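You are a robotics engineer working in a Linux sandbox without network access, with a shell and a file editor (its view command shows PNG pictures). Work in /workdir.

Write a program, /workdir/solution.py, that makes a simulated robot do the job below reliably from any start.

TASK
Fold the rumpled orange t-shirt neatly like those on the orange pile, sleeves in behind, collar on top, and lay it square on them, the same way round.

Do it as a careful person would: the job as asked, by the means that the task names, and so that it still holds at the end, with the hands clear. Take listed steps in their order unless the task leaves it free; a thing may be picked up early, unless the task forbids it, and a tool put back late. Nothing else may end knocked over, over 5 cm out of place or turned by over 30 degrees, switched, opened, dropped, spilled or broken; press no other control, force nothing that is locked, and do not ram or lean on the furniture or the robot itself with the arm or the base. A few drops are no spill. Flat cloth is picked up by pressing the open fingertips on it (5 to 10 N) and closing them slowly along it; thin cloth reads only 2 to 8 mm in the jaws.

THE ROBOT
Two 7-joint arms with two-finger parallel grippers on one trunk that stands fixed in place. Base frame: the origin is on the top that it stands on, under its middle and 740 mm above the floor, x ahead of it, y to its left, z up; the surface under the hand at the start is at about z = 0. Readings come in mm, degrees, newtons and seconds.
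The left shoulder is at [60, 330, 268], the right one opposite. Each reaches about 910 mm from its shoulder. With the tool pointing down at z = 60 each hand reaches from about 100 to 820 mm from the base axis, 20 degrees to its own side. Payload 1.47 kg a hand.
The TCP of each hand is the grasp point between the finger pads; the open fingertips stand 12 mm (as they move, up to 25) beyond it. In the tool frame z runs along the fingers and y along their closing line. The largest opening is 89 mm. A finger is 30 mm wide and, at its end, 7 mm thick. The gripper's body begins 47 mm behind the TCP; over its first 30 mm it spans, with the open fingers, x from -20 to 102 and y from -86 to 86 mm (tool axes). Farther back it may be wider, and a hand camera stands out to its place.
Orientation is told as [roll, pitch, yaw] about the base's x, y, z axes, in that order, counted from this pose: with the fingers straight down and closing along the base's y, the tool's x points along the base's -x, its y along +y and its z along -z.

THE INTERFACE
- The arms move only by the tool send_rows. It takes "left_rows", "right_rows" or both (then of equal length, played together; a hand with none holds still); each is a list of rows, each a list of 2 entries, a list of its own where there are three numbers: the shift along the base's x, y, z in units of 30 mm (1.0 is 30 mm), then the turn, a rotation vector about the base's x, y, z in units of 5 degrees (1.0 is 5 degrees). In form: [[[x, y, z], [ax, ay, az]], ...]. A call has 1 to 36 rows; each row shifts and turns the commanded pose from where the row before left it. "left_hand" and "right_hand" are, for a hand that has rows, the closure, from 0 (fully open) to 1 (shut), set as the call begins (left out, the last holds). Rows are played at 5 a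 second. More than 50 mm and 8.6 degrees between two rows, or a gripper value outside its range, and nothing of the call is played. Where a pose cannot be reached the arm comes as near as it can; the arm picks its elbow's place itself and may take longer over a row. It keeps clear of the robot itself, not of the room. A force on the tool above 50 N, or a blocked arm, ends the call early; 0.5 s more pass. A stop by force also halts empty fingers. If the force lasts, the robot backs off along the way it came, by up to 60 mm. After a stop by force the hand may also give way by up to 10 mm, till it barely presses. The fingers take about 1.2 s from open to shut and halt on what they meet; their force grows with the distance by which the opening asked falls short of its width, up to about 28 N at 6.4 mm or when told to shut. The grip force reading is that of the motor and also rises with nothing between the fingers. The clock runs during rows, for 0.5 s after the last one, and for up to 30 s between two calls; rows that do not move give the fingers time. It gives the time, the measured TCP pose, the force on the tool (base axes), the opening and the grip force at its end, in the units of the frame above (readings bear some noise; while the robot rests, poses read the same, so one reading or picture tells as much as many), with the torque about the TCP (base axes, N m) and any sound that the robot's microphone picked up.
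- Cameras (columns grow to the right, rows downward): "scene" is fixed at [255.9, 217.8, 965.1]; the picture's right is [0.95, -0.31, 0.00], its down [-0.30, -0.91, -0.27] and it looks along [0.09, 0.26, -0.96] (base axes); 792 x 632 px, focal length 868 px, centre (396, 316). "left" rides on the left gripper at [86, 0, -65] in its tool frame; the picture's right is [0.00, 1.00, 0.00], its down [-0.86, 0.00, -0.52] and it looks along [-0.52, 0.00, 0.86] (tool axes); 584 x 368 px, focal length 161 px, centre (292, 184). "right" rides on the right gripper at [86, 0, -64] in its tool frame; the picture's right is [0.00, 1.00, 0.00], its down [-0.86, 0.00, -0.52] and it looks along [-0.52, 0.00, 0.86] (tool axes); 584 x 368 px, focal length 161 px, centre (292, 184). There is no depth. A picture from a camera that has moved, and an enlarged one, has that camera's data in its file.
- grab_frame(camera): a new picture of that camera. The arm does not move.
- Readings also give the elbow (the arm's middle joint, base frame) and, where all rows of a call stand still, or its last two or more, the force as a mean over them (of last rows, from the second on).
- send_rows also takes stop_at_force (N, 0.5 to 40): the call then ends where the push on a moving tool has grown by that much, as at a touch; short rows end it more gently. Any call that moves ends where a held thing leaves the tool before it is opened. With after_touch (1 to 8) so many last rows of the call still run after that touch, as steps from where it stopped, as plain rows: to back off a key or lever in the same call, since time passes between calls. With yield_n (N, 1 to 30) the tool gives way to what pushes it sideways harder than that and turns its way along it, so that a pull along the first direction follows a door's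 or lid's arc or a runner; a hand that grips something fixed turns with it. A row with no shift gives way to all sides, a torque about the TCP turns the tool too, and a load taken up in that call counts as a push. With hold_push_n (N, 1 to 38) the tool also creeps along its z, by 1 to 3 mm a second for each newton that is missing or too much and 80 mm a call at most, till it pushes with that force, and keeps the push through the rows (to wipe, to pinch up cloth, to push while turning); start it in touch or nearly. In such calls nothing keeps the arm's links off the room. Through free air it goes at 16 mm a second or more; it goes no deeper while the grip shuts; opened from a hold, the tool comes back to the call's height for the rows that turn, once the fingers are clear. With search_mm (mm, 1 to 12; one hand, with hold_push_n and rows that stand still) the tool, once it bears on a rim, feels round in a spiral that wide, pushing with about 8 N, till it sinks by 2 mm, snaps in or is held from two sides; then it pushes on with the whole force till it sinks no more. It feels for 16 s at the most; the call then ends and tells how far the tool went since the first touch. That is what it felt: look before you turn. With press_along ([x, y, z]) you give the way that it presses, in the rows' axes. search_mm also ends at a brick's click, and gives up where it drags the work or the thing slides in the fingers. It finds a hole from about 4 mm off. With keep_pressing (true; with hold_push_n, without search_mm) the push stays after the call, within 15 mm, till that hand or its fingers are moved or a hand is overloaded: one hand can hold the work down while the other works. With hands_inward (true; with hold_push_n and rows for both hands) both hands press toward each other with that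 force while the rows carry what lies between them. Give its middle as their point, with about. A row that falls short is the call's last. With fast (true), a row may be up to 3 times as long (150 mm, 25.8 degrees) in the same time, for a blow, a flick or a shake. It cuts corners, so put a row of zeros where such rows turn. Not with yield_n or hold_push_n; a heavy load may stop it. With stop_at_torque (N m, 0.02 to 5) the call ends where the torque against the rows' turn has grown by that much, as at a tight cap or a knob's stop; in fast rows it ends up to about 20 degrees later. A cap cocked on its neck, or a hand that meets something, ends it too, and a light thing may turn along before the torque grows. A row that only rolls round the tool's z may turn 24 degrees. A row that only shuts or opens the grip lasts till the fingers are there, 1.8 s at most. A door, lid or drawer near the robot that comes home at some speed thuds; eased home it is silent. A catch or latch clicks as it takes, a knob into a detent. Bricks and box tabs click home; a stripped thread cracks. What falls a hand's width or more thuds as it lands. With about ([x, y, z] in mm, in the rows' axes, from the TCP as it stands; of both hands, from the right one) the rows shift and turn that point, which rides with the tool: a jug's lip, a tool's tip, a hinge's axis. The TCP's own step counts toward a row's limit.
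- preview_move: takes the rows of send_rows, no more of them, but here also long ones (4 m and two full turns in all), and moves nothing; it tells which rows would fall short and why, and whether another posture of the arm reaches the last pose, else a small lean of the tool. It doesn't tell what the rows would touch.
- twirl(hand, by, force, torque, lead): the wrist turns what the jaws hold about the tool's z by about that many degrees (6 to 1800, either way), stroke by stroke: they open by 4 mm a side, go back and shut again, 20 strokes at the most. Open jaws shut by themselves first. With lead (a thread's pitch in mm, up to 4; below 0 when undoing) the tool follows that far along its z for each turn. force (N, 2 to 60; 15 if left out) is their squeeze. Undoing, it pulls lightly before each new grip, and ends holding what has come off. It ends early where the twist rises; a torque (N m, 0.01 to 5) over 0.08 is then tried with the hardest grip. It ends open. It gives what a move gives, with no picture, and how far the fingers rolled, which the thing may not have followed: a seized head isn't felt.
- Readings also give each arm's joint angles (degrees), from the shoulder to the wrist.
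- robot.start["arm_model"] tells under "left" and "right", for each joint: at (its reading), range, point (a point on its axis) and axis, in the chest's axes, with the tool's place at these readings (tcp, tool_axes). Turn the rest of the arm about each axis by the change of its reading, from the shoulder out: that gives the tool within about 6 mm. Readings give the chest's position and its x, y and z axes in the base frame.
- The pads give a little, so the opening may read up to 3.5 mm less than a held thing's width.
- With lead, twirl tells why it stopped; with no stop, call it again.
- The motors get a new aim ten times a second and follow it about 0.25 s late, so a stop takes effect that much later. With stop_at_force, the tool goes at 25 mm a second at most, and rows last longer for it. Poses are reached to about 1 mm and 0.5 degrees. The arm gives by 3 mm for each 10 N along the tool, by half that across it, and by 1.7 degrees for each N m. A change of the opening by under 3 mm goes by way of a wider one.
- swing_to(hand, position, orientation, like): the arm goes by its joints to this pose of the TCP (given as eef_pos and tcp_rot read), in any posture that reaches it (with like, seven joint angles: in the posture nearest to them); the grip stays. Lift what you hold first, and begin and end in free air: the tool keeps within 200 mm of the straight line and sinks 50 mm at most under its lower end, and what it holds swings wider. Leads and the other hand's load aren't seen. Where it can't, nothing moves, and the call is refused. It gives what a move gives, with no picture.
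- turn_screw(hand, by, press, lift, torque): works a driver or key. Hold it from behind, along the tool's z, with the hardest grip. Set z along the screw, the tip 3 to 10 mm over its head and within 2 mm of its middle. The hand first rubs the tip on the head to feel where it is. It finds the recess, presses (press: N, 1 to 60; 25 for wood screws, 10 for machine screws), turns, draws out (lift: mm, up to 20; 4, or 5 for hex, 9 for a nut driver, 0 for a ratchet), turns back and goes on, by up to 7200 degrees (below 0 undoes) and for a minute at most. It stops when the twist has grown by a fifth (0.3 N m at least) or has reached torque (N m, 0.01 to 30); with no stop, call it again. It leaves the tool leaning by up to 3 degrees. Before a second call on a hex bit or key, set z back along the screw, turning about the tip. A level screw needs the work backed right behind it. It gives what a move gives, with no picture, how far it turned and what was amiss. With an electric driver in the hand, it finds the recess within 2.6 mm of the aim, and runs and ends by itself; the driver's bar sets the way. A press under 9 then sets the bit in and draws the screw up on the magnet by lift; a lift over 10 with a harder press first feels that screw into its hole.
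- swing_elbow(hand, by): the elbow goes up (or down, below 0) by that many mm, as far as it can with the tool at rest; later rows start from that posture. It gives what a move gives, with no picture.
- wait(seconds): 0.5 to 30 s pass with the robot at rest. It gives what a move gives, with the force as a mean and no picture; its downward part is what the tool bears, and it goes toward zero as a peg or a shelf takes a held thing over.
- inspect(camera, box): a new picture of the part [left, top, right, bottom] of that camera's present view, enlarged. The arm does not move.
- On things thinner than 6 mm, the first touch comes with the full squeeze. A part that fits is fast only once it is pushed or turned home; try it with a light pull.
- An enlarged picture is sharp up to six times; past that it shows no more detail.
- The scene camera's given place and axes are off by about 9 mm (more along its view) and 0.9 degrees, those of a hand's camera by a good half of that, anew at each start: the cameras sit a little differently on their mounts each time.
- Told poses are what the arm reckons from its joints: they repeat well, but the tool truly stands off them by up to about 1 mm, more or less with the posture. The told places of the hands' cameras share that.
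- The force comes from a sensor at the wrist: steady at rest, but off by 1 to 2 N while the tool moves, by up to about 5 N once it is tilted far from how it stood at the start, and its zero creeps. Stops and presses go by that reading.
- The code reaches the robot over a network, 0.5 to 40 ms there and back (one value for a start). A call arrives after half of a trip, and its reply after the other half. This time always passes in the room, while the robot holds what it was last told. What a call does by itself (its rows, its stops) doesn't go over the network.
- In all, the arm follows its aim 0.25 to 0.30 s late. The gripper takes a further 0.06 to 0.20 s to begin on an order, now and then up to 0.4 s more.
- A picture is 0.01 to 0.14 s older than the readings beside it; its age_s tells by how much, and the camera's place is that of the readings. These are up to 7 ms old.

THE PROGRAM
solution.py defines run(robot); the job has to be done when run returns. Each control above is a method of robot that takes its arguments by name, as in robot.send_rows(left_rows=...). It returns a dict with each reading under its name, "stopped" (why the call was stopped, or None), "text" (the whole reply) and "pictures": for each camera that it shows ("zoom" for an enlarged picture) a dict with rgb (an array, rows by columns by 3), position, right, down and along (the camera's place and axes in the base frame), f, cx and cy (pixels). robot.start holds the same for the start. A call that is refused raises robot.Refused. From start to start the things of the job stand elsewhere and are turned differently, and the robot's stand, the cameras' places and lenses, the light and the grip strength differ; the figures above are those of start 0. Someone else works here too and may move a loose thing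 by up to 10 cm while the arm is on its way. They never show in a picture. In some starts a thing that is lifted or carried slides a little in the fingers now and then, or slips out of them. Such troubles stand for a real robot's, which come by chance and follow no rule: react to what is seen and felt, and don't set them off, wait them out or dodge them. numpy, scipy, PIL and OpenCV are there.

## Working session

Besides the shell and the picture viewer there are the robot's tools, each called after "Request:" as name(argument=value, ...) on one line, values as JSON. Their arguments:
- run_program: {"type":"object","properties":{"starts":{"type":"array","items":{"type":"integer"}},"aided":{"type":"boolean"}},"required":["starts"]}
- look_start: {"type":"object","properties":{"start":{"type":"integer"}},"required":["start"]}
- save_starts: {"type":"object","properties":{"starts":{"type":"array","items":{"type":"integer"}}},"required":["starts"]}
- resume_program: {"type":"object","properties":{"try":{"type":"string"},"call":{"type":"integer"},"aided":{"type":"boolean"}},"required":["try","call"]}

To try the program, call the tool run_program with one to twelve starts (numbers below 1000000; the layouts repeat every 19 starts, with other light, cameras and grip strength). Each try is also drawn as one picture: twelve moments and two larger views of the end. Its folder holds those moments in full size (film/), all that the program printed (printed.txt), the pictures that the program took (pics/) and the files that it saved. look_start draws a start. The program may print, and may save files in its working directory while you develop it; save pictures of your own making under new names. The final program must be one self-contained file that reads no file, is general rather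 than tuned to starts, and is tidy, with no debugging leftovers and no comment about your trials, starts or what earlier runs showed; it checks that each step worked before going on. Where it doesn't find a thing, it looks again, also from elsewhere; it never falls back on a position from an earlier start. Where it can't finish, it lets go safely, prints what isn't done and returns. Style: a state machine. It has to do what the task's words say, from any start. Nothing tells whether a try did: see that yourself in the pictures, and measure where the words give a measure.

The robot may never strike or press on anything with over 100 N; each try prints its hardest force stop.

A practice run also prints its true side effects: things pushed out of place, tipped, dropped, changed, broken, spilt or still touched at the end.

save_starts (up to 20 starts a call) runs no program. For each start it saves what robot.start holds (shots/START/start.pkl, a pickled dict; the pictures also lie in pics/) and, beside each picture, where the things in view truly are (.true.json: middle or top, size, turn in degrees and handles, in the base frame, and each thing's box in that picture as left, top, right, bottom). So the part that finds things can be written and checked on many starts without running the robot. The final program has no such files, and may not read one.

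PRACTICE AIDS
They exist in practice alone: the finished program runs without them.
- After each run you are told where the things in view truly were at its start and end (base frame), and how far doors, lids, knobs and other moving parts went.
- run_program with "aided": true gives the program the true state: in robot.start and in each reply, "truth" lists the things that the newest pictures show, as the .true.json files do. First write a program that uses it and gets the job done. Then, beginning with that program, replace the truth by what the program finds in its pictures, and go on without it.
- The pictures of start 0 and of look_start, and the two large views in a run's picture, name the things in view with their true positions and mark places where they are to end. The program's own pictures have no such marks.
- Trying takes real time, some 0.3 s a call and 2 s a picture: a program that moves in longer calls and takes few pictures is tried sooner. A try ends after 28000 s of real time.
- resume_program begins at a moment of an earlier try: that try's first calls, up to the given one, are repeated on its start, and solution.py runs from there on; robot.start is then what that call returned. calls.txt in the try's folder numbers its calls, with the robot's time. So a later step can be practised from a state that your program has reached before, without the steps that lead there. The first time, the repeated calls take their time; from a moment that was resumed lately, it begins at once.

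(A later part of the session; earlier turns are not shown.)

```bash
cd /workdir; cat src/b_arms.py; cat dev/wrap.py
```

```text
# ------------------------------------------------------------------ the arms

SHOULDER = {'left': vec(60, 330, 268), 'right': vec(60, -330, 268)}
FULL_OPENING = 89.
EMPTY = 1.                   # jaws that read less hold nothing
STILL = [[0, 0, 0], [0, 0, 0]]

Aim = namedtuple('Aim', 'tip heading tilt roll', defaults=(0., 0.))
Aim.__doc__ = """Where the fingertips go. The jaws close across the heading; tilt swings the fingers
along it and is changed as reach demands; roll swings them to its left."""


class Setback(Exception):
    """A step did not work out, and the job has to be taken up again from a fresh look."""


class Hopeless(Exception):
    """The job cannot be finished."""


def azimuth(hand, point):
    return bearing(np.asarray(point)[:2] - SHOULDER[hand][:2])


def span(hand, point):
    return dist(np.asarray(point)[:2], SHOULDER[hand][:2])


def tool_axes(heading, tilt, roll):
    angles = np.stack(np.broadcast_arrays(heading, roll, np.negative(tilt)), -1)
    return Rotation.from_euler('ZXY', angles, degrees=True).as_matrix() * (1, -1, -1)


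def tip_offset(axes):
    """From the TCP to the lowest edge of the nearly shut fingertips."""
    return 23 * axes[..., 2] - 12 * axes[..., 0] * np.clip(6 * axes[..., 2:, 0], -1, 1)


def tool_pose(hand, aim):
    """TCP and axes for an aim, tilted so that the arm neither stretches out nor backs its elbow into the wall."""
    tilts = aim.tilt + np.arange(-70., 71.)
    axes = tool_axes(aim.heading, tilts, aim.roll)
    tcps, fingers = aim.tip - tip_offset(axes), axes[..., 2]
    flange = tcps - 247 * fingers - SHOULDER[hand]
    aside = flange - fingers * (flange * fingers).sum(1, keepdims=True)
    wrist = flange - 76 * aside / np.linalg.norm(aside, axis=1, keepdims=True)
    reach = np.linalg.norm(wrist, axis=1)
    upper_arm = np.degrees(np.arctan2(np.hypot(wrist[:, 0], wrist[:, 1]), wrist[:, 2])
                           - np.arccos(np.clip((298 ** 2 + reach ** 2 - 351 ** 2) / (2 * 298 * reach), -1, 1)))
    cost = (abs(tilts - aim.tilt) + 3 * np.maximum(0, reach - 606) + 10 * np.maximum(0, -22 - upper_arm)
            + np.maximum(0, 190 - reach))
    best = int(np.argmin(cost))
    return tcps[best], axes[best]


def blend(a, b, share):
    return Aim(*(p + share * (q - p) for p, q in zip(a, b)))


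class Linkage:
    """One arm's joints, to foresee where its elbow drifts as it follows rows with the least joint motion."""

    def __init__(self, model, chest):
        self.zero, self.axes = np.array(model['at']), np.array(model['axis'])
        self.points = np.vstack([model['point'], model['tcp']]) + chest

    def posed(self, angles):
        axes, points = self.axes.copy(), self.points.copy()
        for joint, angle in enumerate(angles - self.zero):
            turn = Rotation.from_rotvec(axes[joint] * angle, degrees=True).as_matrix()
            axes[joint:] = axes[joint:] @ turn.T
            points[joint:] = points[joint] + (points[joint:] - points[joint]) @ turn.T
        return axes, points

    def step(self, angles, row):
        axes, points = self.posed(angles)
        jacobian = np.vstack([np.cross(axes, points[7] - points[:7]).T / 1000, axes.T])
        return np.degrees(np.linalg.pinv(jacobian, .01) @ vec(*np.multiply(row[0], .03), *np.radians(row[1]) * 5))

    def safe_rows(self, angles, rows):
        """How many of the rows can be played before the elbow nears the wall or hangs far to one side."""
        angles = np.array(angles, float)
        for count, row in enumerate(rows):
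            angles += self.step(angles + self.step(angles, row) / 2, row)
            shoulder, elbow, wrist = self.posed(angles)[1][[1, 3, 5]]
            aside = abs((elbow - shoulder)[:2] @ unit(bearing(wrist - shoulder) + 90))
            if aside > 150 or aside > 25 and elbow[0] < -65:
                return count
        return len(rows)


class Arms:
    """Both arms, with their grippers and cameras."""

    def __init__(self, robot):
        self.robot, self.readings = robot, dict(robot.start)
        self.shut = set()
        self.mount = {hand: np.zeros(6) for hand in HANDS}
        self.first = {hand: (robot.start['pictures'][hand], *self.pose(hand)) for hand in HANDS}
        self.linkage = {hand: Linkage(robot.start['arm_model'][hand], robot.start['chest position']) for hand in HANDS}

    def pose(self, hand):
        turn = Rotation.from_euler('xyz', self.readings[hand + '_tcp_rot'], degrees=True).as_matrix()
        return vec(*self.readings[hand + '_eef_pos']), turn * (-1, 1, -1)

    def aim(self, hand):
        tcp, axes = self.pose(hand)
        heading, roll, pitch = Rotation.from_matrix(axes * (1, -1, -1)).as_euler('ZXY', degrees=True)
        return Aim(tcp + tip_offset(axes), wrap(heading, azimuth(hand, tcp)), -pitch, roll)

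    def tip(self, hand):
        return self.aim(hand).tip

    def shifted(self, hand, *offsets):
        """Aims at these offsets from where the hand is now."""
        aim = self.aim(hand)
        return [aim._replace(tip=aim.tip + offset) for offset in offsets]

    def holds(self, hand):
        return hand in self.shut and self.readings[hand + '_gripper_width'] > EMPTY

    def send(self, rows, openings=None, **options):
        """Play rows, as many calls as it takes; gives why they stopped early, if they did."""
        for hand, opening in (openings or {}).items():
            options[hand + '_hand'] = 1 - opening / FULL_OPENING
            (self.shut.discard if opening else self.shut.add)(hand)
        done, total = 0, len(next(iter(rows.values())))
        while done < total:
            count = min(36, total - done)
            if 'hold_push_n' not in options:
                count = min(self.clear_elbow(hand, r[done:done + count]) for hand, r in rows.items())
            reply = self.robot.send_rows(**{hand + '_rows': r[done:done + count] for hand, r in rows.items()},
                                         **options)
            self.readings.update(reply)
            if reply['stopped']:
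                return reply['stopped']
            done += count
        return None

    def clear_elbow(self, hand, rows):
        """Swing the elbow up if the rows would soon take it astray; gives how many may then be played."""
        count = self.linkage[hand].safe_rows(self.readings[hand + '_joint angles'], rows)
        if count < min(len(rows), 4) and rows[0] != STILL:
            self.readings.update(self.robot.swing_elbow(hand=hand, by=120))
            count = self.linkage[hand].safe_rows(self.readings[hand + '_joint angles'], rows)
        return max(count, min(len(rows), 2))

    def rows_for(self, ways, pace):
        aims = {hand: self.aim(hand) for hand in ways}
        poses = {hand: self.pose(hand) for hand in ways}
        rows = {hand: [] for hand in ways}
        for leg in zip(*ways.values()):
            goals = dict(zip(ways, leg))
            count = max(math.ceil(max(dist(goals[hand].tip, aims[hand].tip) / pace,
                                      dist(goals[hand][1:], aims[hand][1:]) / 8, 1)) for hand in ways)
            for share in np.arange(1, count + 1) / count:
                reached = {hand: tool_pose(hand, blend(aims[hand], goals[hand], share)) for hand in ways}
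                steps = {hand: (reached[hand][0] - poses[hand][0],
                                Rotation.from_matrix(reached[hand][1] @ poses[hand][1].T).as_rotvec(degrees=True))
                         for hand in ways}
                parts = max(math.ceil(max(np.linalg.norm(shift) / 49, np.linalg.norm(turn) / 8.5, 1))
                            for shift, turn in steps.values())
                for hand, (shift, turn) in steps.items():
                    rows[hand] += [[(shift / parts / 30).tolist(), (turn / parts / 5).tolist()]] * parts
                poses = reached
            aims = goals
        return rows

    def move(self, pace=42, rest=0, openings=None, **ways):
        """Take each hand through its list of aims, pace mm to a row, and check that it all went well."""
        rows = {hand: r + [STILL] * rest for hand, r in self.rows_for(ways, pace).items()}
        stopped = self.send(rows, openings)
        for hand in sorted(self.shut):
            if not self.holds(hand):
                raise Setback(f'the cloth slipped from the {hand} hand')
        for hand, way in ways.items():
            if dist(self.tip(hand), way[-1].tip) > 15:
                raise Setback(f'the {hand} hand fell short: {stopped}')

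    def open(self, hands, opening):
        self.send({hand: [STILL] for hand in hands}, dict.fromkeys(hands, opening))

    def pinch(self, opening=38, **spots):
        """Press the open fingertips on the cloth at each aim, and close them along it."""
        def above(heights):
            return {hand: [spot._replace(tip=spot.tip + height * UP) for height in heights]
                    for hand, spot in spots.items()}
        clear = max(90., min(self.tip(hand)[2] for hand in spots) / 2)
        self.move(openings=dict.fromkeys(spots, opening), **above([clear, 45, 9]))
        self.send({hand: [STILL] * 5 for hand in spots}, hold_push_n=6)
        self.send({hand: [STILL] for hand in spots}, dict.fromkeys(spots, 0), hold_push_n=6)
        for hand in spots:
            if not self.holds(hand):
                raise Setback(f'the {hand} hand caught no cloth')

    def stretch(self, most, slack):
        """Draw the hands apart until the cloth is taut, then ease off; gives their distance."""
        along = self.tip('left') - self.tip('right')
        along /= np.linalg.norm(along)
        ways = {'left': self.shifted('left', along * most / 2), 'right': self.shifted('right', -along * most / 2)}
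        self.send(self.rows_for(ways, 5), stop_at_force=1.6)
        return dist(self.tip('left'), self.tip('right')) - slack

    def release(self, away, hands=HANDS, opening=24):
        """Let go of cloth that lies on something, and back off without lifting it."""
        self.open(hands, opening)
        self.move(pace=30, **{hand: self.shifted(hand, at(8 * away, 12), at(22 * away, 80)) for hand in hands})

    def picture(self, hand, points=None):
        """A picture by that hand's camera, enlarged to the points if any are given."""
        if points is None:
            return Camera(self.robot.grab_frame(camera=hand)['pictures'][hand], self.mount[hand])
        first, first_tcp, first_axes = self.first[hand]
        tcp, axes = self.pose(hand)
        pixels = Camera(first).project(first_tcp + (np.asarray(points) - tcp) @ axes @ first_axes.T)
        size = vec(*first['rgb'].shape[1::-1])
        low = np.clip(pixels.min(0), 0, size - 40)
        box = [*low, *np.clip(pixels.max(0), low + 40, size)]
        reply = self.robot.inspect(camera=hand, box=[int(edge) for edge in box])
        return Camera(reply['pictures']['zoom'], self.mount[hand])


# ======================================================= development wrapper
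import os, pickle, time, builtins, traceback
_log = open('log.txt', 'a', buffering=1)
def print(*a): builtins.print(*a, file=_log)
START = int(os.getcwd().rsplit('start', 1)[1].split('_')[0])
I = lambda a: np.round(a).astype(int).tolist()
class Spy:
    def __init__(s, robot):
        s.r, s.start, s.Refused, s.k, s.t0, s.job, s.state = robot, robot.start, robot.Refused, CALL0, time.time(), None, ''
    def send_rows(s, **kw):
        rep = s.r.send_rows(**kw); s.k += 1
        line = '#%d %.0fr %.1fs' % (s.k, time.time() - s.t0, rep['clock'])
        for h in HANDS:
            if h + '_rows' in kw:
                line += ' | %s %s F%s w%.1f ex%d' % (h[0].upper(), I(rep[h + '_eef_pos']), rep[h + '_contact_force'], rep[h + '_gripper_width'], rep[h + '_elbow'][0])
        print(line, ' '.join(k for k in kw if k in ('hold_push_n', 'stop_at_force')))
        for t in rep['text'].split('\n'):
            if ': [' not in t and not any(k in t for k in ('clock', 'gripper_width', 'finger_force', 'truth', 'so far', 'as much as was asked')): print('     !', t[:200])
        s.tell(rep)
        return rep
    def swing_elbow(s, **kw):
        b = s.job.arms.readings[kw['hand'] + '_elbow']; rep = s.r.swing_elbow(**kw); s.k += 1
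        print('#%d %.0fr %.1fs swing %s' % (s.k, time.time() - s.t0, rep['clock'], kw['hand']), I(b), I(rep[kw['hand'] + '_elbow']), rep['stopped'] or '')
        return rep
    def tell(s, rep):
        for t in rep.get('truth') or []:
            if t['name'] == 'orange t-shirt' and VERBOSE: print('     truth', I(t['own_corners']), 'neck', I(t['neck']), t['lies_open'])
    def keep(s, rep, cam, key):
        s.k += 1
        pic = dict(rep['pictures'][key]); pic['jpg'] = cv2.imencode('.jpg', pic.pop('rgb'), [1, 96])[1]
        j = s.job
        name = '%03d_%s_%s' % (s.k, s.state, cam)
        print('#%d picture %s' % (s.k, name))
        pickle.dump({'pic': pic, 'truth': rep.get('truth'), 'mount': j.arms.mount.get(cam), 'pile': tuple(j.pile) if j.pile else None, 'edge': j.table_edge, 'axis': j.axis}, open(name + '.pkl', 'wb'))
        return rep
    def grab_frame(s, camera): return s.keep(s.r.grab_frame(camera=camera), camera, camera)
    def inspect(s, camera, box): return s.keep(s.r.inspect(camera=camera, box=box), camera, 'zoom')
def save_job(job, name):
    d = {k: v for k, v in job.__dict__.items() if k not in ('arms', 'catalogue', 'shirt', 'clearance', 'pile') and not callable(v)}
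    d['pile'] = tuple(job.pile) if job.pile else None
    d['grip'] = None
    pickle.dump((d, job.arms.mount, job.arms.first, job.arms.robot.start['arm_model']), open(name, 'wb'))
def traced(name):
    f = getattr(Job, name)
    def g(self):
        spy = self.arms.robot; spy.state = name
        print('== %s (after call %d)' % (name, spy.k))
        if name in ('turn_over', 'fold_far_side'): print('   grip', I(np.array(self.grip)))
        if name in ('shake_out', 'spread'): print('   grip', I(self.grip.tip), round(self.grip.heading))
        if STOP_AT(name, self): print('stopping'); self.look(); return None
        try:
            return f(self)
        finally:
            if name == 'survey': print('   pile', np.round(self.pile.centre, 1), np.round(self.pile[1:5], 1), 'edge', self.table_edge, {h: np.round(m, 2).tolist() for h, m in self.arms.mount.items()})
            if name == 'assess' and self.shirt: print('   area', self.shirt.area, 'ink', len(self.shirt.ink), 'fit %.3f' % self.shirt.fit, self.shirt.pose and np.round(self.shirt.pose.values, 2).tolist())
            save_job(self, 'job.pk')
    g.__name__ = name
    setattr(Job, name, g)
for _n in ('survey', 'assess', 'take_from_pile', 'shake_out', 'spread', 'turn_over', 'fold_far_side', 'fold_near_side', 'lay_on_pile', 'check', 'recover'): traced(_n)
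_strip = Strip.__init__
def _s(self, shirt, guess):
    _strip(self, shirt, guess)
    print('   strip angle %.1f wav %.1f collar %.1f miss %.1f len %.0f' % (self.angle, self.waviness, self.collar, self.collar_miss, self.length), 'widths', [round(b - a) for a, b in (self.sides(f, f + 70) for f in range(50, 420, 70))])
Strip.__init__ = _s
CALL0, VERBOSE, RESUME = 0, False, None
STOP_AT = lambda name, job: False
def run(robot):
    try:
        spy = Spy(robot)
        if RESUME:
            d, mount, first, model = pickle.load(open('/workdir/runs/%s/job.pk' % RESUME[0], 'rb'))
            spy.start = {**robot.start, 'arm_model': model, 'pictures': {h: first[h][0] for h in HANDS}}
        job = spy.job = Job(spy)
        if RESUME:
            job.__dict__.update(d); job.pile = Pile(*d['pile']); job.arms.mount, job.arms.first = mount, first
            job.turns = job.placings = 0
            job.__dict__.update(RESUME[2] if len(RESUME) > 2 else {})
            job.survey = getattr(job, RESUME[1])
        job.run()
    except Exception:
        print(traceback.format_exc()); raise
```

```bash
cd /workdir; cat src/c_job.py
```

```text
# ------------------------------------------------------------------- the job

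OVERVIEW = Aim(vec(437, 499, 564), 15, 22)      # the left hand looks down on the folding place
ASIDE = {'left': Aim(vec(380, 690, 420), 45), 'right': Aim(vec(380, -330, 300), 0)}
FOLDING_PLACE = [(x, y, 0) for x in (110, 640) for y in (170, 790)]
LANE = 440.                  # x along which the shirt is drawn out
NEAREST = 212.               # least x for the right hand before the left arm's foot
RIGHT_REACH = 825.
FOLDED_WIDTH = 205.
MOST_STEPS = 45


def around(centre, z, radius):
    return [at(corner, z) for corner in rectangle(centre, 0, 2 * radius, 2 * radius)]


def grasp(hand, point, heading, z=0.):
    """An aim at the point, as near to the heading (or its reverse) as the arm's reach allows."""
    straight = azimuth(hand, point)
    freedom = np.interp(span(hand, point), (700, 760, 820), (90, 40, 22))
    return Aim(at(point, z), np.clip(wrap(heading, straight + 10, 180), straight - freedom, straight + freedom))


def straight_edge(points, along):
    """A robust line through the points: where it is at each place along the given bearing, and its bearing."""
    s, t = (points @ turning(along)).T
    slope, offset = least_squares(lambda p: p[0] * (s - s.mean()) + p[1] - t, (0, np.median(t)),
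                                  loss='soft_l1', f_scale=1.5).x
    return turning(along) @ vec(s.mean(), offset), along + math.degrees(math.atan(slope))


class Strip:
    """A shirt that lies face down with its far side folded over, in axes along that fold."""

    def __init__(self, shirt, guess):
        local = (shirt.outline - shirt.centre) @ turning(guess)
        first, last = local[:, 0].min(), local[:, 0].max()
        far = (local[:, 1] < -30) & (local[:, 0] > first + 60) & (local[:, 0] < last - 35)
        if far.sum() < 100:
            raise Setback('there is no long fold to be seen')
        self.origin, self.angle = straight_edge(shirt.outline[far], guess)
        self.outline = self.local(shirt.outline)
        self.waviness = float(np.percentile(abs(self.outline[far, 1]), 90))
        top = self.outline[(self.outline[:, 1] > 20) & (self.outline[:, 1] < 190), 0].min()
        collar = OUTLINE[(abs(OUTLINE[:, 0]) < 85) & (OUTLINE[:, 1] < 40)]
        middle = self.table(vec(top, FOLDED_WIDTH / 2))
        move, self.collar_miss = shirt.snap(middle + collar[:, ::-1] @ turning(self.angle).T, middle)
        self.origin = self.table(vec(self.local(move(middle))[0], 0))
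        self.outline = self.local(shirt.outline)
        self.collar = float(self.local(move(middle))[1])
        hem = self.outline[(self.outline[:, 0] > 300) & (self.outline[:, 1] > 30) & (self.outline[:, 1] < 170)]
        self.length = float(np.median(hem[:, 0])) if len(hem) else 0.

    def local(self, points):
        """Distances from the collar toward the hem, and from the far fold toward the robot."""
        return (points - self.origin) @ turning(self.angle)

    def table(self, points):
        return self.origin + points @ turning(self.angle).T

    def sides(self, first, last):
        """Far and near edge between these distances from the collar."""
        across = self.outline[(self.outline[:, 0] > first) & (self.outline[:, 0] < last), 1]
        far, near = across[across < 100], across[across >= 100]
        if not len(far) or not len(near):
            raise Setback('the shirt is shorter than it should be')
        return float(np.median(far)), float(np.median(near))

    def top_at(self, across):
        return float(self.outline[abs(self.outline[:, 1] - across) < 3, 0].min(initial=100))


class Job:
    """The state machine: each state does one step and gives the state that follows."""

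    def __init__(self, robot):
        self.arms = Arms(robot)
        self.catalogue = fold_catalogue()
        self.pile = self.shirt = self.clearance = self.grip = self.axis = None
        self.table_edge = None
        self.turns = self.placings = 0

    def run(self):
        state = self.survey
        for _ in range(MOST_STEPS):
            try:
                state = state()
            except (Setback, self.arms.robot.Refused) as trouble:
                print(f'{state.__name__}: {trouble}')
                state = self.recover
            except Hopeless as trouble:
                return self.give_up(trouble)
            if state is None:
                return print('The shirt lies folded on the pile.')
        return self.give_up('too many steps went wrong')

    def give_up(self, reason):
        try:
            self.put_down()
            self.withdraw()
        except (Setback, self.arms.robot.Refused):
            self.arms.open(HANDS, FULL_OPENING)
        print(f'Not done: the shirt does not lie neatly folded on the pile ({reason}).')

    # ---- looking

    def over_pile(self, hand, turn, height, ahead=0.):
        """An aim, turned from the arm's direction, that puts the hand's camera above the pile or ahead of it."""
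        heading = azimuth(hand, self.pile.centre) + turn
        axes = tool_axes(heading, 14, 0)
        camera = at(self.pile.centre + ahead * unit(heading), self.pile.top + height)
        return Aim(camera - axes @ vec(86, 0, -65) + tip_offset(axes), heading, 14)

    def pile_view(self, hand, z, radius=190):
        return View(self.arms.picture(hand, around(self.pile.centre, z, radius)), z)

    def withdraw(self):
        """Both hands go up to where they look from, clear of everything."""
        ways = {'left': [OVERVIEW], 'right': [ASIDE['right']]}
        if self.pile:
            ways['right'] = [self.over_pile('right', 70, 380, 20)]
        if any(self.arms.tip(hand)[2] < 60 for hand in HANDS):
            self.arms.move(**{hand: self.arms.shifted(hand, 70 * UP) for hand in HANDS})
        self.arms.move(pace=48, rest=1, openings=dict.fromkeys(HANDS, FULL_OPENING), **ways)

    def sight_print(self, hand):
        """The camera and the middle of the pile's print, if all of it is in view."""
        view = self.pile_view(hand, self.pile.top)
        pile, score = match_print(self.pile, view, 110, 15)
        whole = sample(morph(view.cloth & view.seen, cv2.MORPH_ERODE, 15), print_of(pile)).all()
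        return [(view.camera, print_middle(view, pile))] if score > .75 and whole else []

    def circle_pile(self, hand):
        """Sightings of the print from opposite sides, near and far, straight and aslant."""
        sightings = []
        for turn, height, ahead in ((90, 280, 0), (90, 400, 140), (-90, 400, -30), (-90, 280, 90)):
            self.arms.move(pace=48, rest=1, **{hand: [self.over_pile(hand, turn, height, ahead)]})
            sightings += self.sight_print(hand)
        return sightings

    def survey(self):
        """Find the pile, set both hand cameras true on its print, and map what is in the way."""
        arms = self.arms
        arms.move(pace=48, left=[OVERVIEW], openings={'left': FULL_OPENING})
        for place in ((430, 30, 330), (400, -120, 430), (330, 100, 430)):
            arms.move(right=[Aim(vec(*place), azimuth('right', place) + 120, 10)],
                      openings={'right': FULL_OPENING})
            self.pile = find_pile(View(arms.picture('right'), 40))
            if self.pile:
                break
        else:
            raise Hopeless('no pile of folded shirts is to be seen')
        sightings = {'right': self.circle_pile('right')}
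        arms.move(pace=48, right=[ASIDE['right']])
        sightings['left'] = self.sight_print('left')
        arms.move(pace=48, left=[Aim(vec(520, 280, 400), 20)])
        sightings['left'] += self.circle_pile('left')
        if min(map(len, sightings.values())) < 3:
            raise Setback('the print on the pile was not seen from all sides')
        heights = []
        for hand in HANDS:
            arms.mount[hand], height = calibrate(sightings[hand])
            heights.append(height)
        arms.move(pace=48, left=[Aim(vec(520, 280, 400), -40), OVERVIEW])
        self.withdraw()
        pile = find_pile(self.pile_view('right', float(np.mean(heights)), 280))
        if not pile:
            raise Setback('the pile could not be measured')
        self.pile = pile
        table = View(arms.picture('left'), 0).table[int(300 - MAP_ORIGIN[1]):int(700 - MAP_ORIGIN[1])]
        self.table_edge = float(np.flatnonzero(table.mean(0) > .2).max(initial=0) + MAP_ORIGIN[0])
        return self.assess

    def follow_pile(self, hand):
        """Note where the pile is now; tells whether its print was seen."""
        pile, score = match_print(self.pile, self.pile_view(hand, self.pile.top, 240), 120, 30)
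        if score > .8 and (dist(pile.centre, self.pile.centre) > 6 or abs(pile.angle - self.pile.angle) > 3):
            self.pile = pile
        return score > .8

    def find_shirt(self, camera):
        view = View(camera, 3)
        shadow = pile_shadow(self.pile, view, 14)
        found = outlines(morph(view.cloth & ~shadow, cv2.MORPH_OPEN, 7), 2500)
        if not found:
            return None, view
        hidden = shadow | ~view.seen
        hidden[:, int(self.table_edge + 6 - MAP_ORIGIN[0]):] = True
        return Shirt(view, found[0], hidden), view

    def look(self):
        """Clear the view and find the shirt: at the folding place, else anywhere on the table."""
        self.withdraw()
        self.follow_pile('right')
        for hand, part in (('left', FOLDING_PLACE), ('left', None), ('right', None)):
            shirt, view = self.find_shirt(self.arms.picture(hand, part))
            if shirt and (part is None or sample(morph(view.seen, cv2.MORPH_ERODE, 7), shirt.outline).mean() > .93):
                if hand == 'left':
                    self.clearance = -depth_in(view.red)
                self.shirt = shirt
                return shirt
        return None

    # ---- spreading the shirt

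    def side_grip(self, side, across):
        """Shoulder and hem of one side, that far from the middle, if the hands can take them singly."""
        shirt, pose = self.shirt, self.shirt.pose
        mirror = vec(side, 1)
        shoulder = vec(across, np.interp(across, (NECK[0], SHOULDER_SEAM[0]), (0, SHOULDER_SEAM[1])) + 18) * mirror
        corner = HEM_CORNER * mirror
        if pose.covered(shoulder) or pose.covered(corner):
            return None
        to_table, miss = shirt.local(vec(side * 80, 15), 130)
        top = shirt.within(to_table(shoulder), 14)
        tip = pose.place(corner)
        outward = tip - pose.place(corner - vec(60, 80) * mirror)
        outward /= np.linalg.norm(outward)
        tip = shirt.corner(tip, outward)
        bottom = shirt.within(tip - 22 * outward, 11)
        if miss > 6 or span('right', top) > RIGHT_REACH or not 50 < bearing(bottom - top) < 125:
            return None
        if max(top[0], bottom[0]) > self.table_edge - 8:
            return None
        return top, bottom

    def fold_line(self, side):
        """The two ends of the line on which that side of a flat shirt is folded."""
        shirt, mirror = self.shirt, vec(side, 1)
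        near_collar, collar_miss = shirt.local(vec(side * 30, 10), 125)
        near_hem, hem_miss = shirt.local(HEM_CORNER * mirror, 130)
        if collar_miss > 3.5 or hem_miss > 3.5:
            return None
        return near_collar(vec(122, 43) * mirror), near_hem(vec(117, LENGTH - 18) * mirror)

    def loose_end(self):
        """A free hem corner if the shirt's shape is clear, else its most outlying tip; with the way out."""
        shirt, pose = self.shirt, self.shirt.pose
        on_table = shirt.outline[shirt.outline[:, 0] < self.table_edge - 5]
        if shirt.fit > .88:
            for side in (1, -1):
                corner = HEM_CORNER * (side, 1)
                outward = pose.place(corner) - pose.place(corner - (60 * side, 80))
                outward /= np.linalg.norm(outward)
                tip = shirt.corner(pose.place(corner), outward)
                if (not pose.covered(corner) and dist(tip, pose.place(corner)) < 45 and tip[0] < self.table_edge + 5
                        and sample(self.clearance, tip) > 10):
                    return tip, outward
        scores = np.hypot(*(on_table - shirt.centre).T) - 3 * np.maximum(0, 30 - sample(self.clearance, on_table))
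        tip = on_table[np.argmax(scores)]
        return tip, (tip - shirt.centre) / dist(tip, shirt.centre)

    def assess(self):
        """Look at the shirt and choose the step that brings it nearest to lying flat, face up."""
        shirt = self.look()
        if shirt is None:
            return self.take_from_pile
        if shirt.area > 75000:
            shirt.recognise(self.catalogue)
        if shirt.fit > .9 and self.turns < 4:
            sides = sorted((1, -1), key=lambda side: shirt.pose.place(vec(side * 150, 150))[0])
            for side in sides:
                self.grip = self.side_grip(side, 142)
                if self.grip is None:
                    continue
                self.turns += 1
                face_up = len(shirt.ink) > 1200 and side == sides[0] and shirt.area > 130000
                line = self.fold_line(side) if face_up else None
                if line:
                    self.grip = line
                    return self.fold_far_side
                return self.turn_over
        tip, outward = self.loose_end()
        self.grip = grasp('left', shirt.within(tip - 22 * outward, 12), bearing(outward))
        return self.shake_out

    def take_from_pile(self):
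        """The shirt is on the pile, or lost."""
        if self.follow_pile('right') and not self.placings:
            raise Hopeless('the shirt is nowhere to be seen')
        pile = self.pile
        corner = pile.centre + turning(pile.angle) @ vec(-80, 70)
        self.grip = grasp('left', corner, pile.angle, pile.top + 15)
        self.arms.move(right=[ASIDE['right']])
        return self.shake_out

    def draw_out(self):
        """Hang the shirt from the left hand and lay it out long, its lowest tip toward the right hand."""
        arms = self.arms
        pile = rectangle(self.pile.centre, self.pile.angle, self.pile.length, self.pile.width)
        start = max(270., pile[:, 1].max() + 60)
        tip = arms.tip('left')
        way = [vec(tip[0], tip[1], max(tip[2], 130)), vec(LANE, max(start, (tip[1] + start) / 2), max(tip[2], 450)),
               vec(LANE, start, 610)]
        arms.move(rest=2, left=[Aim(point, azimuth('left', point)) for point in way])
        way = [vec(LANE, start, 590), vec(LANE, 740, 590 - (740 - start) * .92)]
        arms.move(pace=36, left=[Aim(point, azimuth('left', point)) for point in way])

    def shake_out(self):
        """Lift the shirt by one end; if it comes out long, the right hand takes the other."""
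        arms = self.arms
        self.turns = 0
        if span('left', self.grip.tip) < 900 and dist(self.grip.tip[:2], arms.tip('right')[:2]) < 300:
            arms.move(right=[ASIDE['right']])
        arms.pinch(left=self.grip)
        self.draw_out()
        arms.move(right=[Aim(vec(400, 120, 300), 55, 25)], openings={'right': FULL_OPENING})
        shirt, _ = self.find_shirt(arms.picture('right', [(x, y, 0) for x in (250, 630) for y in (200, 650)]))
        if shirt is None:
            raise Setback('the hanging end was not seen')
        lying = shirt.outline[shirt.outline[:, 0] < self.table_edge - 5]
        tip = lying[np.argmax(np.hypot(*(lying - arms.tip('left')[:2]).T))]
        outward = tip - points_of(shirt.mask & draw([rectangle(tip, 0, 140, 140)])).mean(0)
        outward /= np.linalg.norm(outward)
        point = shirt.within(tip - 20 * outward, 12)
        if span('right', point) < RIGHT_REACH:
            self.grip = grasp('right', point, bearing(outward))
            return self.spread
        arms.move(left=arms.shifted('left', vec(0, 10, 50 - arms.tip('left')[2])), right=[ASIDE['right']])
        arms.release(vec(0, 1), ['left'], 40)
        arms.move(left=[Aim(at(point, 200), azimuth('left', point))])
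        self.grip = grasp('left', point, bearing(outward))
        return self.shake_out

    def hang(self, right, left, most):
        """Raise the shirt between the hands to these points and draw it taut; gives the hands' distance."""
        arms = self.arms
        ways = {}
        for hand, goal in (('left', left), ('right', right)):
            aim = arms.aim(hand)
            ways[hand] = [Aim(at(aim.tip + .25 * (goal - aim.tip), max(aim.tip[2], 140)), (aim.heading + 80) / 2),
                          Aim(goal, 80)]
        arms.move(pace=38, **ways)
        return arms.stretch(most, 12)

    def lay(self, end, axis, width, drop):
        """Lower the hanging shirt away from the robot, so that it lies down without sliding."""
        along, forward = unit(axis), unit(axis - 90)
        steps = [(drop, drop + 30), (drop, drop - 8), (40, 45), (0, 12)]
        right = [at(end - back * forward, z) for back, z in steps]
        self.arms.move(pace=34, right=[Aim(point, 75) for point in right],
                       left=[Aim(point + at(width * along, 0), 82) for point in right])
        self.arms.release(forward)

    def spread(self):
        """Stretch the shirt between its two ends and lay it down."""
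        arms = self.arms
        arms.pinch(right=self.grip)
        apart = dist(arms.tip('left'), arms.tip('right')) - 10
        end, axis = vec(self.table_edge - 25, 205), 96
        middle = end - 345 * unit(axis - 90) + 280 * unit(axis)
        half = apart / 2 * unit(axis)
        width = self.hang(at(middle - half, 380), at(middle + half, 380), 620 - apart)
        self.lay(end + max(0, 560 - width) / 2 * unit(axis), axis, width, 345)
        return self.assess

    def free_place(self, held, top):
        """Where the right hand is to lay the shirt down, and its axis: clear of the pile and other laundry."""
        pile = self.pile
        from_pile = -depth_in(draw([rectangle(pile.centre, pile.angle, pile.length + 10, pile.width + 10)]))
        pattern = OUTLINE[OUTLINE[:, 0] <= held] - (held, top)
        options = []
        for axis in range(88, 104, 2):
            for y in range(230, 330, 4):
                end = vec(self.table_edge - 25 + min(0, axis - 90) * 8, y)
                points = end + pattern @ turning(axis - 90).T
                cost = (max(0, 60 - sample(from_pile, points).min()) ** 2
                        + 3 * max(0, 25 - sample(self.clearance, points).min()) ** 2 + 3 * (axis - 92) ** 2 + y / 10)
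                options.append((cost, axis, end))
        return min(options, key=lambda option: option[0])[1:]

    def turn_by(self, held, top):
        """Take shoulder and hem, let the shirt hang from them, and lay it down other side up."""
        arms = self.arms
        shoulder, hem = self.grip
        heading = bearing(hem - shoulder)
        arms.pinch(right=grasp('right', shoulder, heading), left=grasp('left', hem, heading))
        axis, end = self.free_place(held, top)
        drop = min(365., (end[0] - NEAREST) / unit(axis - 90)[0])
        start = end - drop * unit(axis - 90)
        width = self.hang(at(start + 15 * unit(axis), 410), at(start + 410 * unit(axis), 410), 110)
        if not 385 < width < 485:
            raise Setback(f'shoulder and hem are {width:.0f} mm apart')
        self.lay(end, axis, width, drop)
        self.axis = axis

    def turn_over(self):
        self.turn_by(145, 50)
        return self.assess

    # ---- folding it

    def fold_far_side(self):
        """Turned over along its fold line, the shirt lands face down with that side on its back."""
        self.turn_by(100, 38)
        return self.fold_near_side

    def look_at_strip(self):
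        shirt = self.look()
        if shirt is None or len(shirt.ink) > 400:
            raise Setback('the shirt does not lie face down')
        strip = Strip(shirt, self.axis)
        self.axis = strip.angle
        if strip.waviness > 9 or strip.collar_miss > 4 or not 460 < strip.length < 510:
            raise Setback('the shirt does not lie straight')
        if abs(strip.collar - FOLDED_WIDTH / 2) > 16:
            raise Setback('the collar is not in the middle')
        return shirt, strip

    def fold_near_side(self):
        """Carry the near sleeve and hem corner over onto the back."""
        arms = self.arms
        shirt, strip = self.look_at_strip()
        along, forward = unit(strip.angle), unit(strip.angle - 90)
        cuff = shirt.corner(strip.table(vec(SLEEVE_TIP[1], strip.collar + SLEEVE_TIP[0])), unit(strip.angle + 105))
        corner = shirt.corner(strip.table(vec(strip.length, strip.collar + HALF_WIDTH)), unit(strip.angle + 45))
        if abs(strip.local(cuff)[1] - strip.collar - SLEEVE_TIP[0]) > 35:
            raise Setback('the near sleeve is not spread')
        if abs(strip.local(corner)[1] - FOLDED_WIDTH / 2 - HALF_WIDTH) > 25:
            raise Setback('the hem is not spread')
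        sleeve, hem = cuff + 13 * forward + 3 * along, corner + 5 * forward - 21 * along
        width = (FOLDED_WIDTH + 2 * strip.collar) / 2
        sleeve_way = 2 * (strip.local(sleeve)[1] - width) - 39
        hem_way = 2 * (strip.local(hem)[1] - width) - 31
        arms.pinch(36, right=grasp('right', sleeve, strip.angle - 5), left=grasp('left', hem, strip.angle))
        right = [(10, 35), (.47 * sleeve_way, .56 * sleeve_way), (.67 * sleeve_way, .45 * sleeve_way),
                 (.86 * sleeve_way, .29 * sleeve_way), (sleeve_way, 28)]
        left = [(6, 25, 0), (hem_way, hem_way + 12, 10), (hem_way - 14, 60, 20), (hem_way - 10, 35, 28),
                (hem_way, 20, 28)]
        arms.move(pace=22, right=[Aim(at(sleeve + s * forward, z), strip.angle - 12) for s, z in right],
                  left=[Aim(at(hem + s * forward, z), strip.angle, 0, roll) for s, z, roll in left])
        arms.open(HANDS, 21)
        arms.move(pace=30, left=arms.shifted('left', at(22 * forward, 10), at(42 * forward, 80)),
                  right=arms.shifted('right', at(24 * forward, 0), at(24 * forward - 15 * along, 70)))
        return self.lay_on_pile

    def abreast(self, apart, *stations):
        """Aims for both hands, side by side at the stations (middle, heading); the left wrist turns only so far."""
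        ways = {'left': [], 'right': []}
        for middle, heading in stations:
            half = at(apart / 2 * unit(heading), 0)
            ways['left'].append(Aim(middle + half, min(heading, azimuth('left', middle + half) + 160)))
            ways['right'].append(Aim(middle - half, heading, 14))
        return ways

    def lay_on_pile(self):
        """Lift the strip by its shoulders, lay its lower half on the pile and the upper half back over it."""
        arms = self.arms
        shirt, strip = self.look_at_strip()
        edges = [strip.sides(first, first + 70) for first in range(50, 420, 70)]
        widths = [near - far for far, near in edges]
        if max(widths) > FOLDED_WIDTH + 25 or min(widths) < FOLDED_WIDTH - 25:
            raise Setback(f'the strip is {min(widths):.0f} to {max(widths):.0f} mm wide')
        far, near = strip.sides(35, 75)
        heading = strip.angle - 90
        spots = {hand: strip.table(vec(strip.top_at(across) + 12, across))
                 for hand, across in (('left', far + 12), ('right', near - 12))}
        arms.move(left=[Aim(at(spots['left'], 300), heading)], right=[Aim(at(spots['right'] - (20, 60), 200), heading, 14)])
        arms.pinch(44, left=Aim(at(spots['left'], 4), heading), right=Aim(at(spots['right'], 4), heading, 14))
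        apart = dist(*spots.values())
        middle = (spots['left'] + spots['right']) / 2
        arms.move(pace=32, **self.abreast(apart, (at(middle + 15 * unit(strip.angle), 100), heading),
                                          (vec(475, 245, 330), 25), (vec(430, 170, self.pile.top + 470), 55)))
        for _ in range(2):
            arms.move(pace=30, rest=2, **self.abreast(apart, self.station(-125, 470)))
            before = self.pile
            if not self.follow_pile('left') or self.pile is before:
                break
        self.placings += 1
        arms.move(pace=22, **self.abreast(apart, self.station(-125, 440), self.station(80, 245),
                                          self.station(205, 200)))
        arms.move(pace=22, **self.abreast(apart, self.station(120, 212), self.station(20, 115),
                                          self.station(-72, 28)))
        arms.open(HANDS, 22)
        back = -unit(self.pile.angle)
        arms.move(pace=20, **{hand: arms.shifted(hand, at(40 * back, 2), at(45 * back, 90)) for hand in HANDS})
        return self.check

    def station(self, along, height):
        pile = self.pile
        return at(pile.centre + along * unit(pile.angle), pile.top + height), pile.angle + 90

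    def check(self):
        """The new print must lie over the old one, and nothing may stick out."""
        self.arms.move(left=[Aim(vec(400, 330, 330), 30)])
        self.withdraw()
        view = self.pile_view('right', self.pile.top + 15, 240)
        top, score = match_print(self.pile, view, 80, 21)
        return None

    # ---- when something went wrong

    def put_down(self):
        """Whatever is still held goes back onto the folding place."""
        arms = self.arms
        holding = [hand for hand in HANDS if arms.holds(hand)]
        keep = holding[0] if holding and max(arms.tip(hand)[2] for hand in holding) > 45 else None
        free = [hand for hand in HANDS if hand != keep]
        arms.open(free, 45)
        arms.move(**{hand: arms.shifted(hand, max(0, 130 - arms.tip(hand)[2]) * UP) for hand in free})
        if keep is None:
            return
        arms.move(**{free[0]: [ASIDE[free[0]]]})
        if keep == 'left':
            self.draw_out()
            arms.move(left=arms.shifted('left', vec(0, 10, 50 - arms.tip('left')[2])))
        else:
            arms.move(right=[Aim(point, 65) for point in (vec(330, 200, 520), vec(300, 370, 480), vec(460, 340, 70))])
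        arms.release(vec(0, 1), [keep], 40)

    def recover(self):
        self.put_down()
        return self.assess if self.table_edge else self.survey


def run(robot):
    Job(robot).run()
```

Request:
run_program(starts=[0,1,2,3,4,5,8,12], aided=true)

```text
start 0: the program ran to its end; ended at 256 s after 105 calls; force stops 0; side effects: none; picture: runs/025_start0/film.png
truly, at the start (base frame, mm): orange t-shirt middle [392.0, 481.0, 35.0], its own corners (two of the hem, then the upper outer ends) [[397.0, 562.0, 2.0], [415.0, 486.0, 1.0], [294.0, 464.0, 1.0], [465.0, 542.0, 3.0]], the middle of its top edge [339.0, 390.0, 2.0], 17% lying open; folded orange t-shirt middle [322.0, 55.0, 40.0], turned 77.0 degrees; folded orange t-shirt middle [312.0, 58.0, 19.0], turned 74.0 degrees; shirt board middle [316.0, 54.0, 5.0], turned 76.0 degrees; red terry cloth middle [223.0, 747.0, 20.0], its own corners [[233.0, 721.0, 3.0], [119.0, 722.0, 3.0], [110.0, 750.0, 3.0], [306.0, 680.0, 3.0]], 26% lying open
truly, at the end (base frame, mm): orange t-shirt middle [380.0, 536.0, 21.0], its own corners (two of the hem, then the upper outer ends) [[479.0, 777.0, 2.0], [445.0, 536.0, 1.0], [373.0, 333.0, 5.0], [413.0, 494.0, 39.0]], the middle of its top edge [431.0, 489.0, 6.0], 28% lying open; folded orange t-shirt middle [322.0, 55.0, 40.0], turned 77.0 degrees; folded orange t-shirt middle [312.0, 58.0, 19.0], turned 74.0 degrees; shirt board middle [316.0, 54.0, 5.0], turned 76.0 degrees

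start 1: the program ran to its end; ended at 203 s after 91 calls; force stops 0; side effects: none; picture: runs/025_start1/film.png
truly, at the start (base frame, mm): orange t-shirt middle [392.0, 481.0, 35.0], its own corners (two of the hem, then the upper outer ends) [[397.0, 562.0, 2.0], [415.0, 486.0, 1.0], [294.0, 464.0, 1.0], [465.0, 542.0, 3.0]], the middle of its top edge [339.0, 390.0, 2.0], 17% lying open; folded orange t-shirt middle [346.0, -26.0, 40.0], turned 114.0 degrees; folded orange t-shirt middle [338.0, -35.0, 19.0], turned 111.0 degrees; shirt board middle [342.0, -30.0, 5.0], turned 113.0 degrees
truly, at the end (base frame, mm): orange t-shirt middle [399.0, 559.0, 16.0], its own corners (two of the hem, then the upper outer ends) [[452.0, 823.0, 2.0], [448.0, 635.0, 2.0], [296.0, 394.0, 1.0], [370.0, 534.0, 1.0]], the middle of its top edge [429.0, 411.0, 3.0], 36% lying open; folded orange t-shirt middle [346.0, -26.0, 40.0], turned 114.0 degrees; folded orange t-shirt middle [338.0, -35.0, 19.0], turned 111.0 degrees; shirt board middle [342.0, -30.0, 5.0], turned 113.0 degrees

start 2: the program ran to its end; ended at 224 s after 96 calls; force stops 0; side effects: none; picture: runs/025_start2/film.png
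truly, at the start (base frame, mm): orange t-shirt middle [392.0, 481.0, 35.0], its own corners (two of the hem, then the upper outer ends) [[397.0, 562.0, 2.0], [415.0, 486.0, 1.0], [294.0, 464.0, 1.0], [465.0, 542.0, 3.0]], the middle of its top edge [339.0, 390.0, 2.0], 17% lying open; folded orange t-shirt middle [315.0, 50.0, 40.0], turned 113.0 degrees; folded orange t-shirt middle [307.0, 40.0, 19.0], turned 110.0 degrees; shirt board middle [311.0, 45.0, 5.0], turned 112.0 degrees
truly, at the end (base frame, mm): orange t-shirt middle [529.0, 428.0, 14.0], its own corners (two of the hem, then the upper outer ends) [[519.0, 756.0, 5.0], [466.0, 455.0, 1.0], [587.0, 231.0, 26.0], [400.0, 404.0, 1.0]], the middle of its top edge [592.0, 248.0, 37.0], 29% lying open; folded orange t-shirt middle [315.0, 50.0, 40.0], turned 113.0 degrees; folded orange t-shirt middle [307.0, 40.0, 19.0], turned 110.0 degrees; shirt board middle [311.0, 45.0, 5.0], turned 112.0 degrees

start 3: the program ran to its end; ended at 245 s after 102 calls; force stops 0; side effects: none; picture: runs/025_start3/film.png
truly, at the start (base frame, mm): orange t-shirt middle [392.0, 481.0, 35.0], its own corners (two of the hem, then the upper outer ends) [[397.0, 562.0, 2.0], [415.0, 486.0, 1.0], [294.0, 464.0, 1.0], [465.0, 542.0, 3.0]], the middle of its top edge [339.0, 390.0, 2.0], 17% lying open; folded orange t-shirt middle [358.0, -48.0, 40.0], turned 79.0 degrees; folded orange t-shirt middle [349.0, -44.0, 19.0], turned 76.0 degrees; shirt board middle [352.0, -49.0, 5.0], turned 78.0 degrees; red terry cloth middle [223.0, 747.0, 20.0], its own corners [[233.0, 721.0, 3.0], [119.0, 722.0, 3.0], [110.0, 750.0, 3.0], [306.0, 680.0, 3.0]], 26% lying open
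truly, at the end (base frame, mm): orange t-shirt middle [434.0, 385.0, 5.0], its own corners (two of the hem, then the upper outer ends) [[547.0, 665.0, 10.0], [277.0, 612.0, 2.0], [208.0, 251.0, 9.0], [464.0, 289.0, 7.0]], the middle of its top edge [475.0, 172.0, 2.0], 80% lying open; folded orange t-shirt middle [358.0, -48.0, 40.0], turned 79.0 degrees; folded orange t-shirt middle [349.0, -44.0, 19.0], turned 76.0 degrees; shirt board middle [352.0, -49.0, 5.0], turned 78.0 degrees

start 4: the program ran to its end; ended at 275 s after 111 calls; force stops 0; side effects: none; picture: runs/025_start4/film.png
truly, at the start (base frame, mm): orange t-shirt middle [392.0, 481.0, 35.0], its own corners (two of the hem, then the upper outer ends) [[397.0, 562.0, 2.0], [415.0, 486.0, 1.0], [294.0, 464.0, 1.0], [465.0, 542.0, 3.0]], the middle of its top edge [339.0, 390.0, 2.0], 17% lying open; folded orange t-shirt middle [317.0, 61.0, 40.0], turned 115.0 degrees; folded orange t-shirt middle [310.0, 52.0, 19.0], turned 113.0 degrees; shirt board middle [314.0, 56.0, 5.0], turned 114.0 degrees; red terry cloth middle [223.0, 747.0, 20.0], its own corners [[233.0, 721.0, 3.0], [119.0, 722.0, 3.0], [110.0, 750.0, 3.0], [306.0, 680.0, 3.0]], 26% lying open
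truly, at the end (base frame, mm): orange t-shirt middle [467.0, 465.0, 7.0], its own corners (two of the hem, then the upper outer ends) [[269.0, 604.0, 2.0], [502.0, 711.0, 19.0], [356.0, 465.0, 1.0], [370.0, 236.0, 8.0]], the middle of its top edge [546.0, 270.0, 2.0], 57% lying open; folded orange t-shirt middle [317.0, 61.0, 40.0], turned 115.0 degrees; folded orange t-shirt middle [310.0, 52.0, 19.0], turned 113.0 degrees; shirt board middle [314.0, 56.0, 5.0], turned 114.0 degrees

start 5: the program ran to its end; ended at 204 s after 93 calls; force stops 0; side effects: none; picture: runs/025_start5/film.png
truly, at the start (base frame, mm): orange t-shirt middle [392.0, 481.0, 35.0], its own corners (two of the hem, then the upper outer ends) [[397.0, 562.0, 2.0], [415.0, 486.0, 1.0], [294.0, 464.0, 1.0], [465.0, 542.0, 3.0]], the middle of its top edge [339.0, 390.0, 2.0], 17% lying open; folded orange t-shirt middle [358.0, 83.0, 40.0], turned 101.0 degrees; folded orange t-shirt middle [347.0, 71.0, 19.0], turned 98.0 degrees; shirt board middle [353.0, 80.0, 5.0], turned 99.0 degrees
truly, at the end (base frame, mm): orange t-shirt middle [407.0, 451.0, 6.0], its own corners (two of the hem, then the upper outer ends) [[418.0, 180.0, 64.0], [502.0, 306.0, 18.0], [545.0, 700.0, 2.0], [205.0, 417.0, 4.0]], the middle of its top edge [293.0, 631.0, 2.0], 82% lying open; folded orange t-shirt middle [358.0, 83.0, 40.0], turned 101.0 degrees; folded orange t-shirt middle [347.0, 71.0, 19.0], turned 98.0 degrees; shirt board middle [353.0, 80.0, 5.0], turned 99.0 degrees

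start 8: the program ran to its end; ended at 240 s after 101 calls; force stops 0; side effects: none; picture: runs/025_start8/film.png
truly, at the start (base frame, mm): orange t-shirt middle [392.0, 481.0, 35.0], its own corners (two of the hem, then the upper outer ends) [[397.0, 562.0, 2.0], [415.0, 486.0, 1.0], [294.0, 464.0, 1.0], [465.0, 542.0, 3.0]], the middle of its top edge [339.0, 390.0, 2.0], 17% lying open; folded orange t-shirt middle [343.0, 25.0, 40.0], turned 79.0 degrees; folded orange t-shirt middle [333.0, 29.0, 19.0], turned 76.0 degrees; shirt board middle [337.0, 24.0, 5.0], turned 78.0 degrees
truly, at the end (base frame, mm): orange t-shirt middle [513.0, 437.0, 14.0], its own corners (two of the hem, then the upper outer ends) [[603.0, 208.0, 2.0], [463.0, 373.0, 5.0], [529.0, 747.0, 15.0], [580.0, 230.0, 22.0]], the middle of its top edge [522.0, 500.0, 2.0], 31% lying open; folded orange t-shirt middle [343.0, 25.0, 40.0], turned 79.0 degrees; folded orange t-shirt middle [333.0, 29.0, 19.0], turned 76.0 degrees; shirt board middle [337.0, 24.0, 5.0], turned 78.0 degrees

start 12: the program ran to its end; ended at 277 s after 123 calls; force stops 0; side effects: none; picture: runs/025_start12/film.png
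truly, at the start (base frame, mm): orange t-shirt middle [392.0, 481.0, 35.0], its own corners (two of the hem, then the upper outer ends) [[397.0, 562.0, 2.0], [415.0, 486.0, 1.0], [294.0, 464.0, 1.0], [465.0, 542.0, 3.0]], the middle of its top edge [339.0, 390.0, 2.0], 17% lying open; folded orange t-shirt middle [341.0, 109.0, 40.0], turned 82.0 degrees; folded orange t-shirt middle [331.0, 114.0, 19.0], turned 79.0 degrees; shirt board middle [335.0, 108.0, 5.0], turned 80.0 degrees; red terry cloth middle [223.0, 747.0, 20.0], its own corners [[233.0, 721.0, 3.0], [119.0, 722.0, 3.0], [110.0, 750.0, 3.0], [305.0, 680.0, 3.0]], 26% lying open
truly, at the end (base frame, mm): orange t-shirt middle [449.0, 696.0, 21.0], its own corners (two of the hem, then the upper outer ends) [[454.0, 620.0, 2.0], [511.0, 482.0, 5.0], [471.0, 668.0, 39.0], [414.0, 727.0, 39.0]], the middle of its top edge [436.0, 755.0, 43.0], 30% lying open; folded orange t-shirt middle [341.0, 109.0, 40.0], turned 82.0 degrees; folded orange t-shirt middle [331.0, 114.0, 19.0], turned 79.0 degrees; shirt board middle [335.0, 108.0, 5.0], turned 80.0 degrees
```

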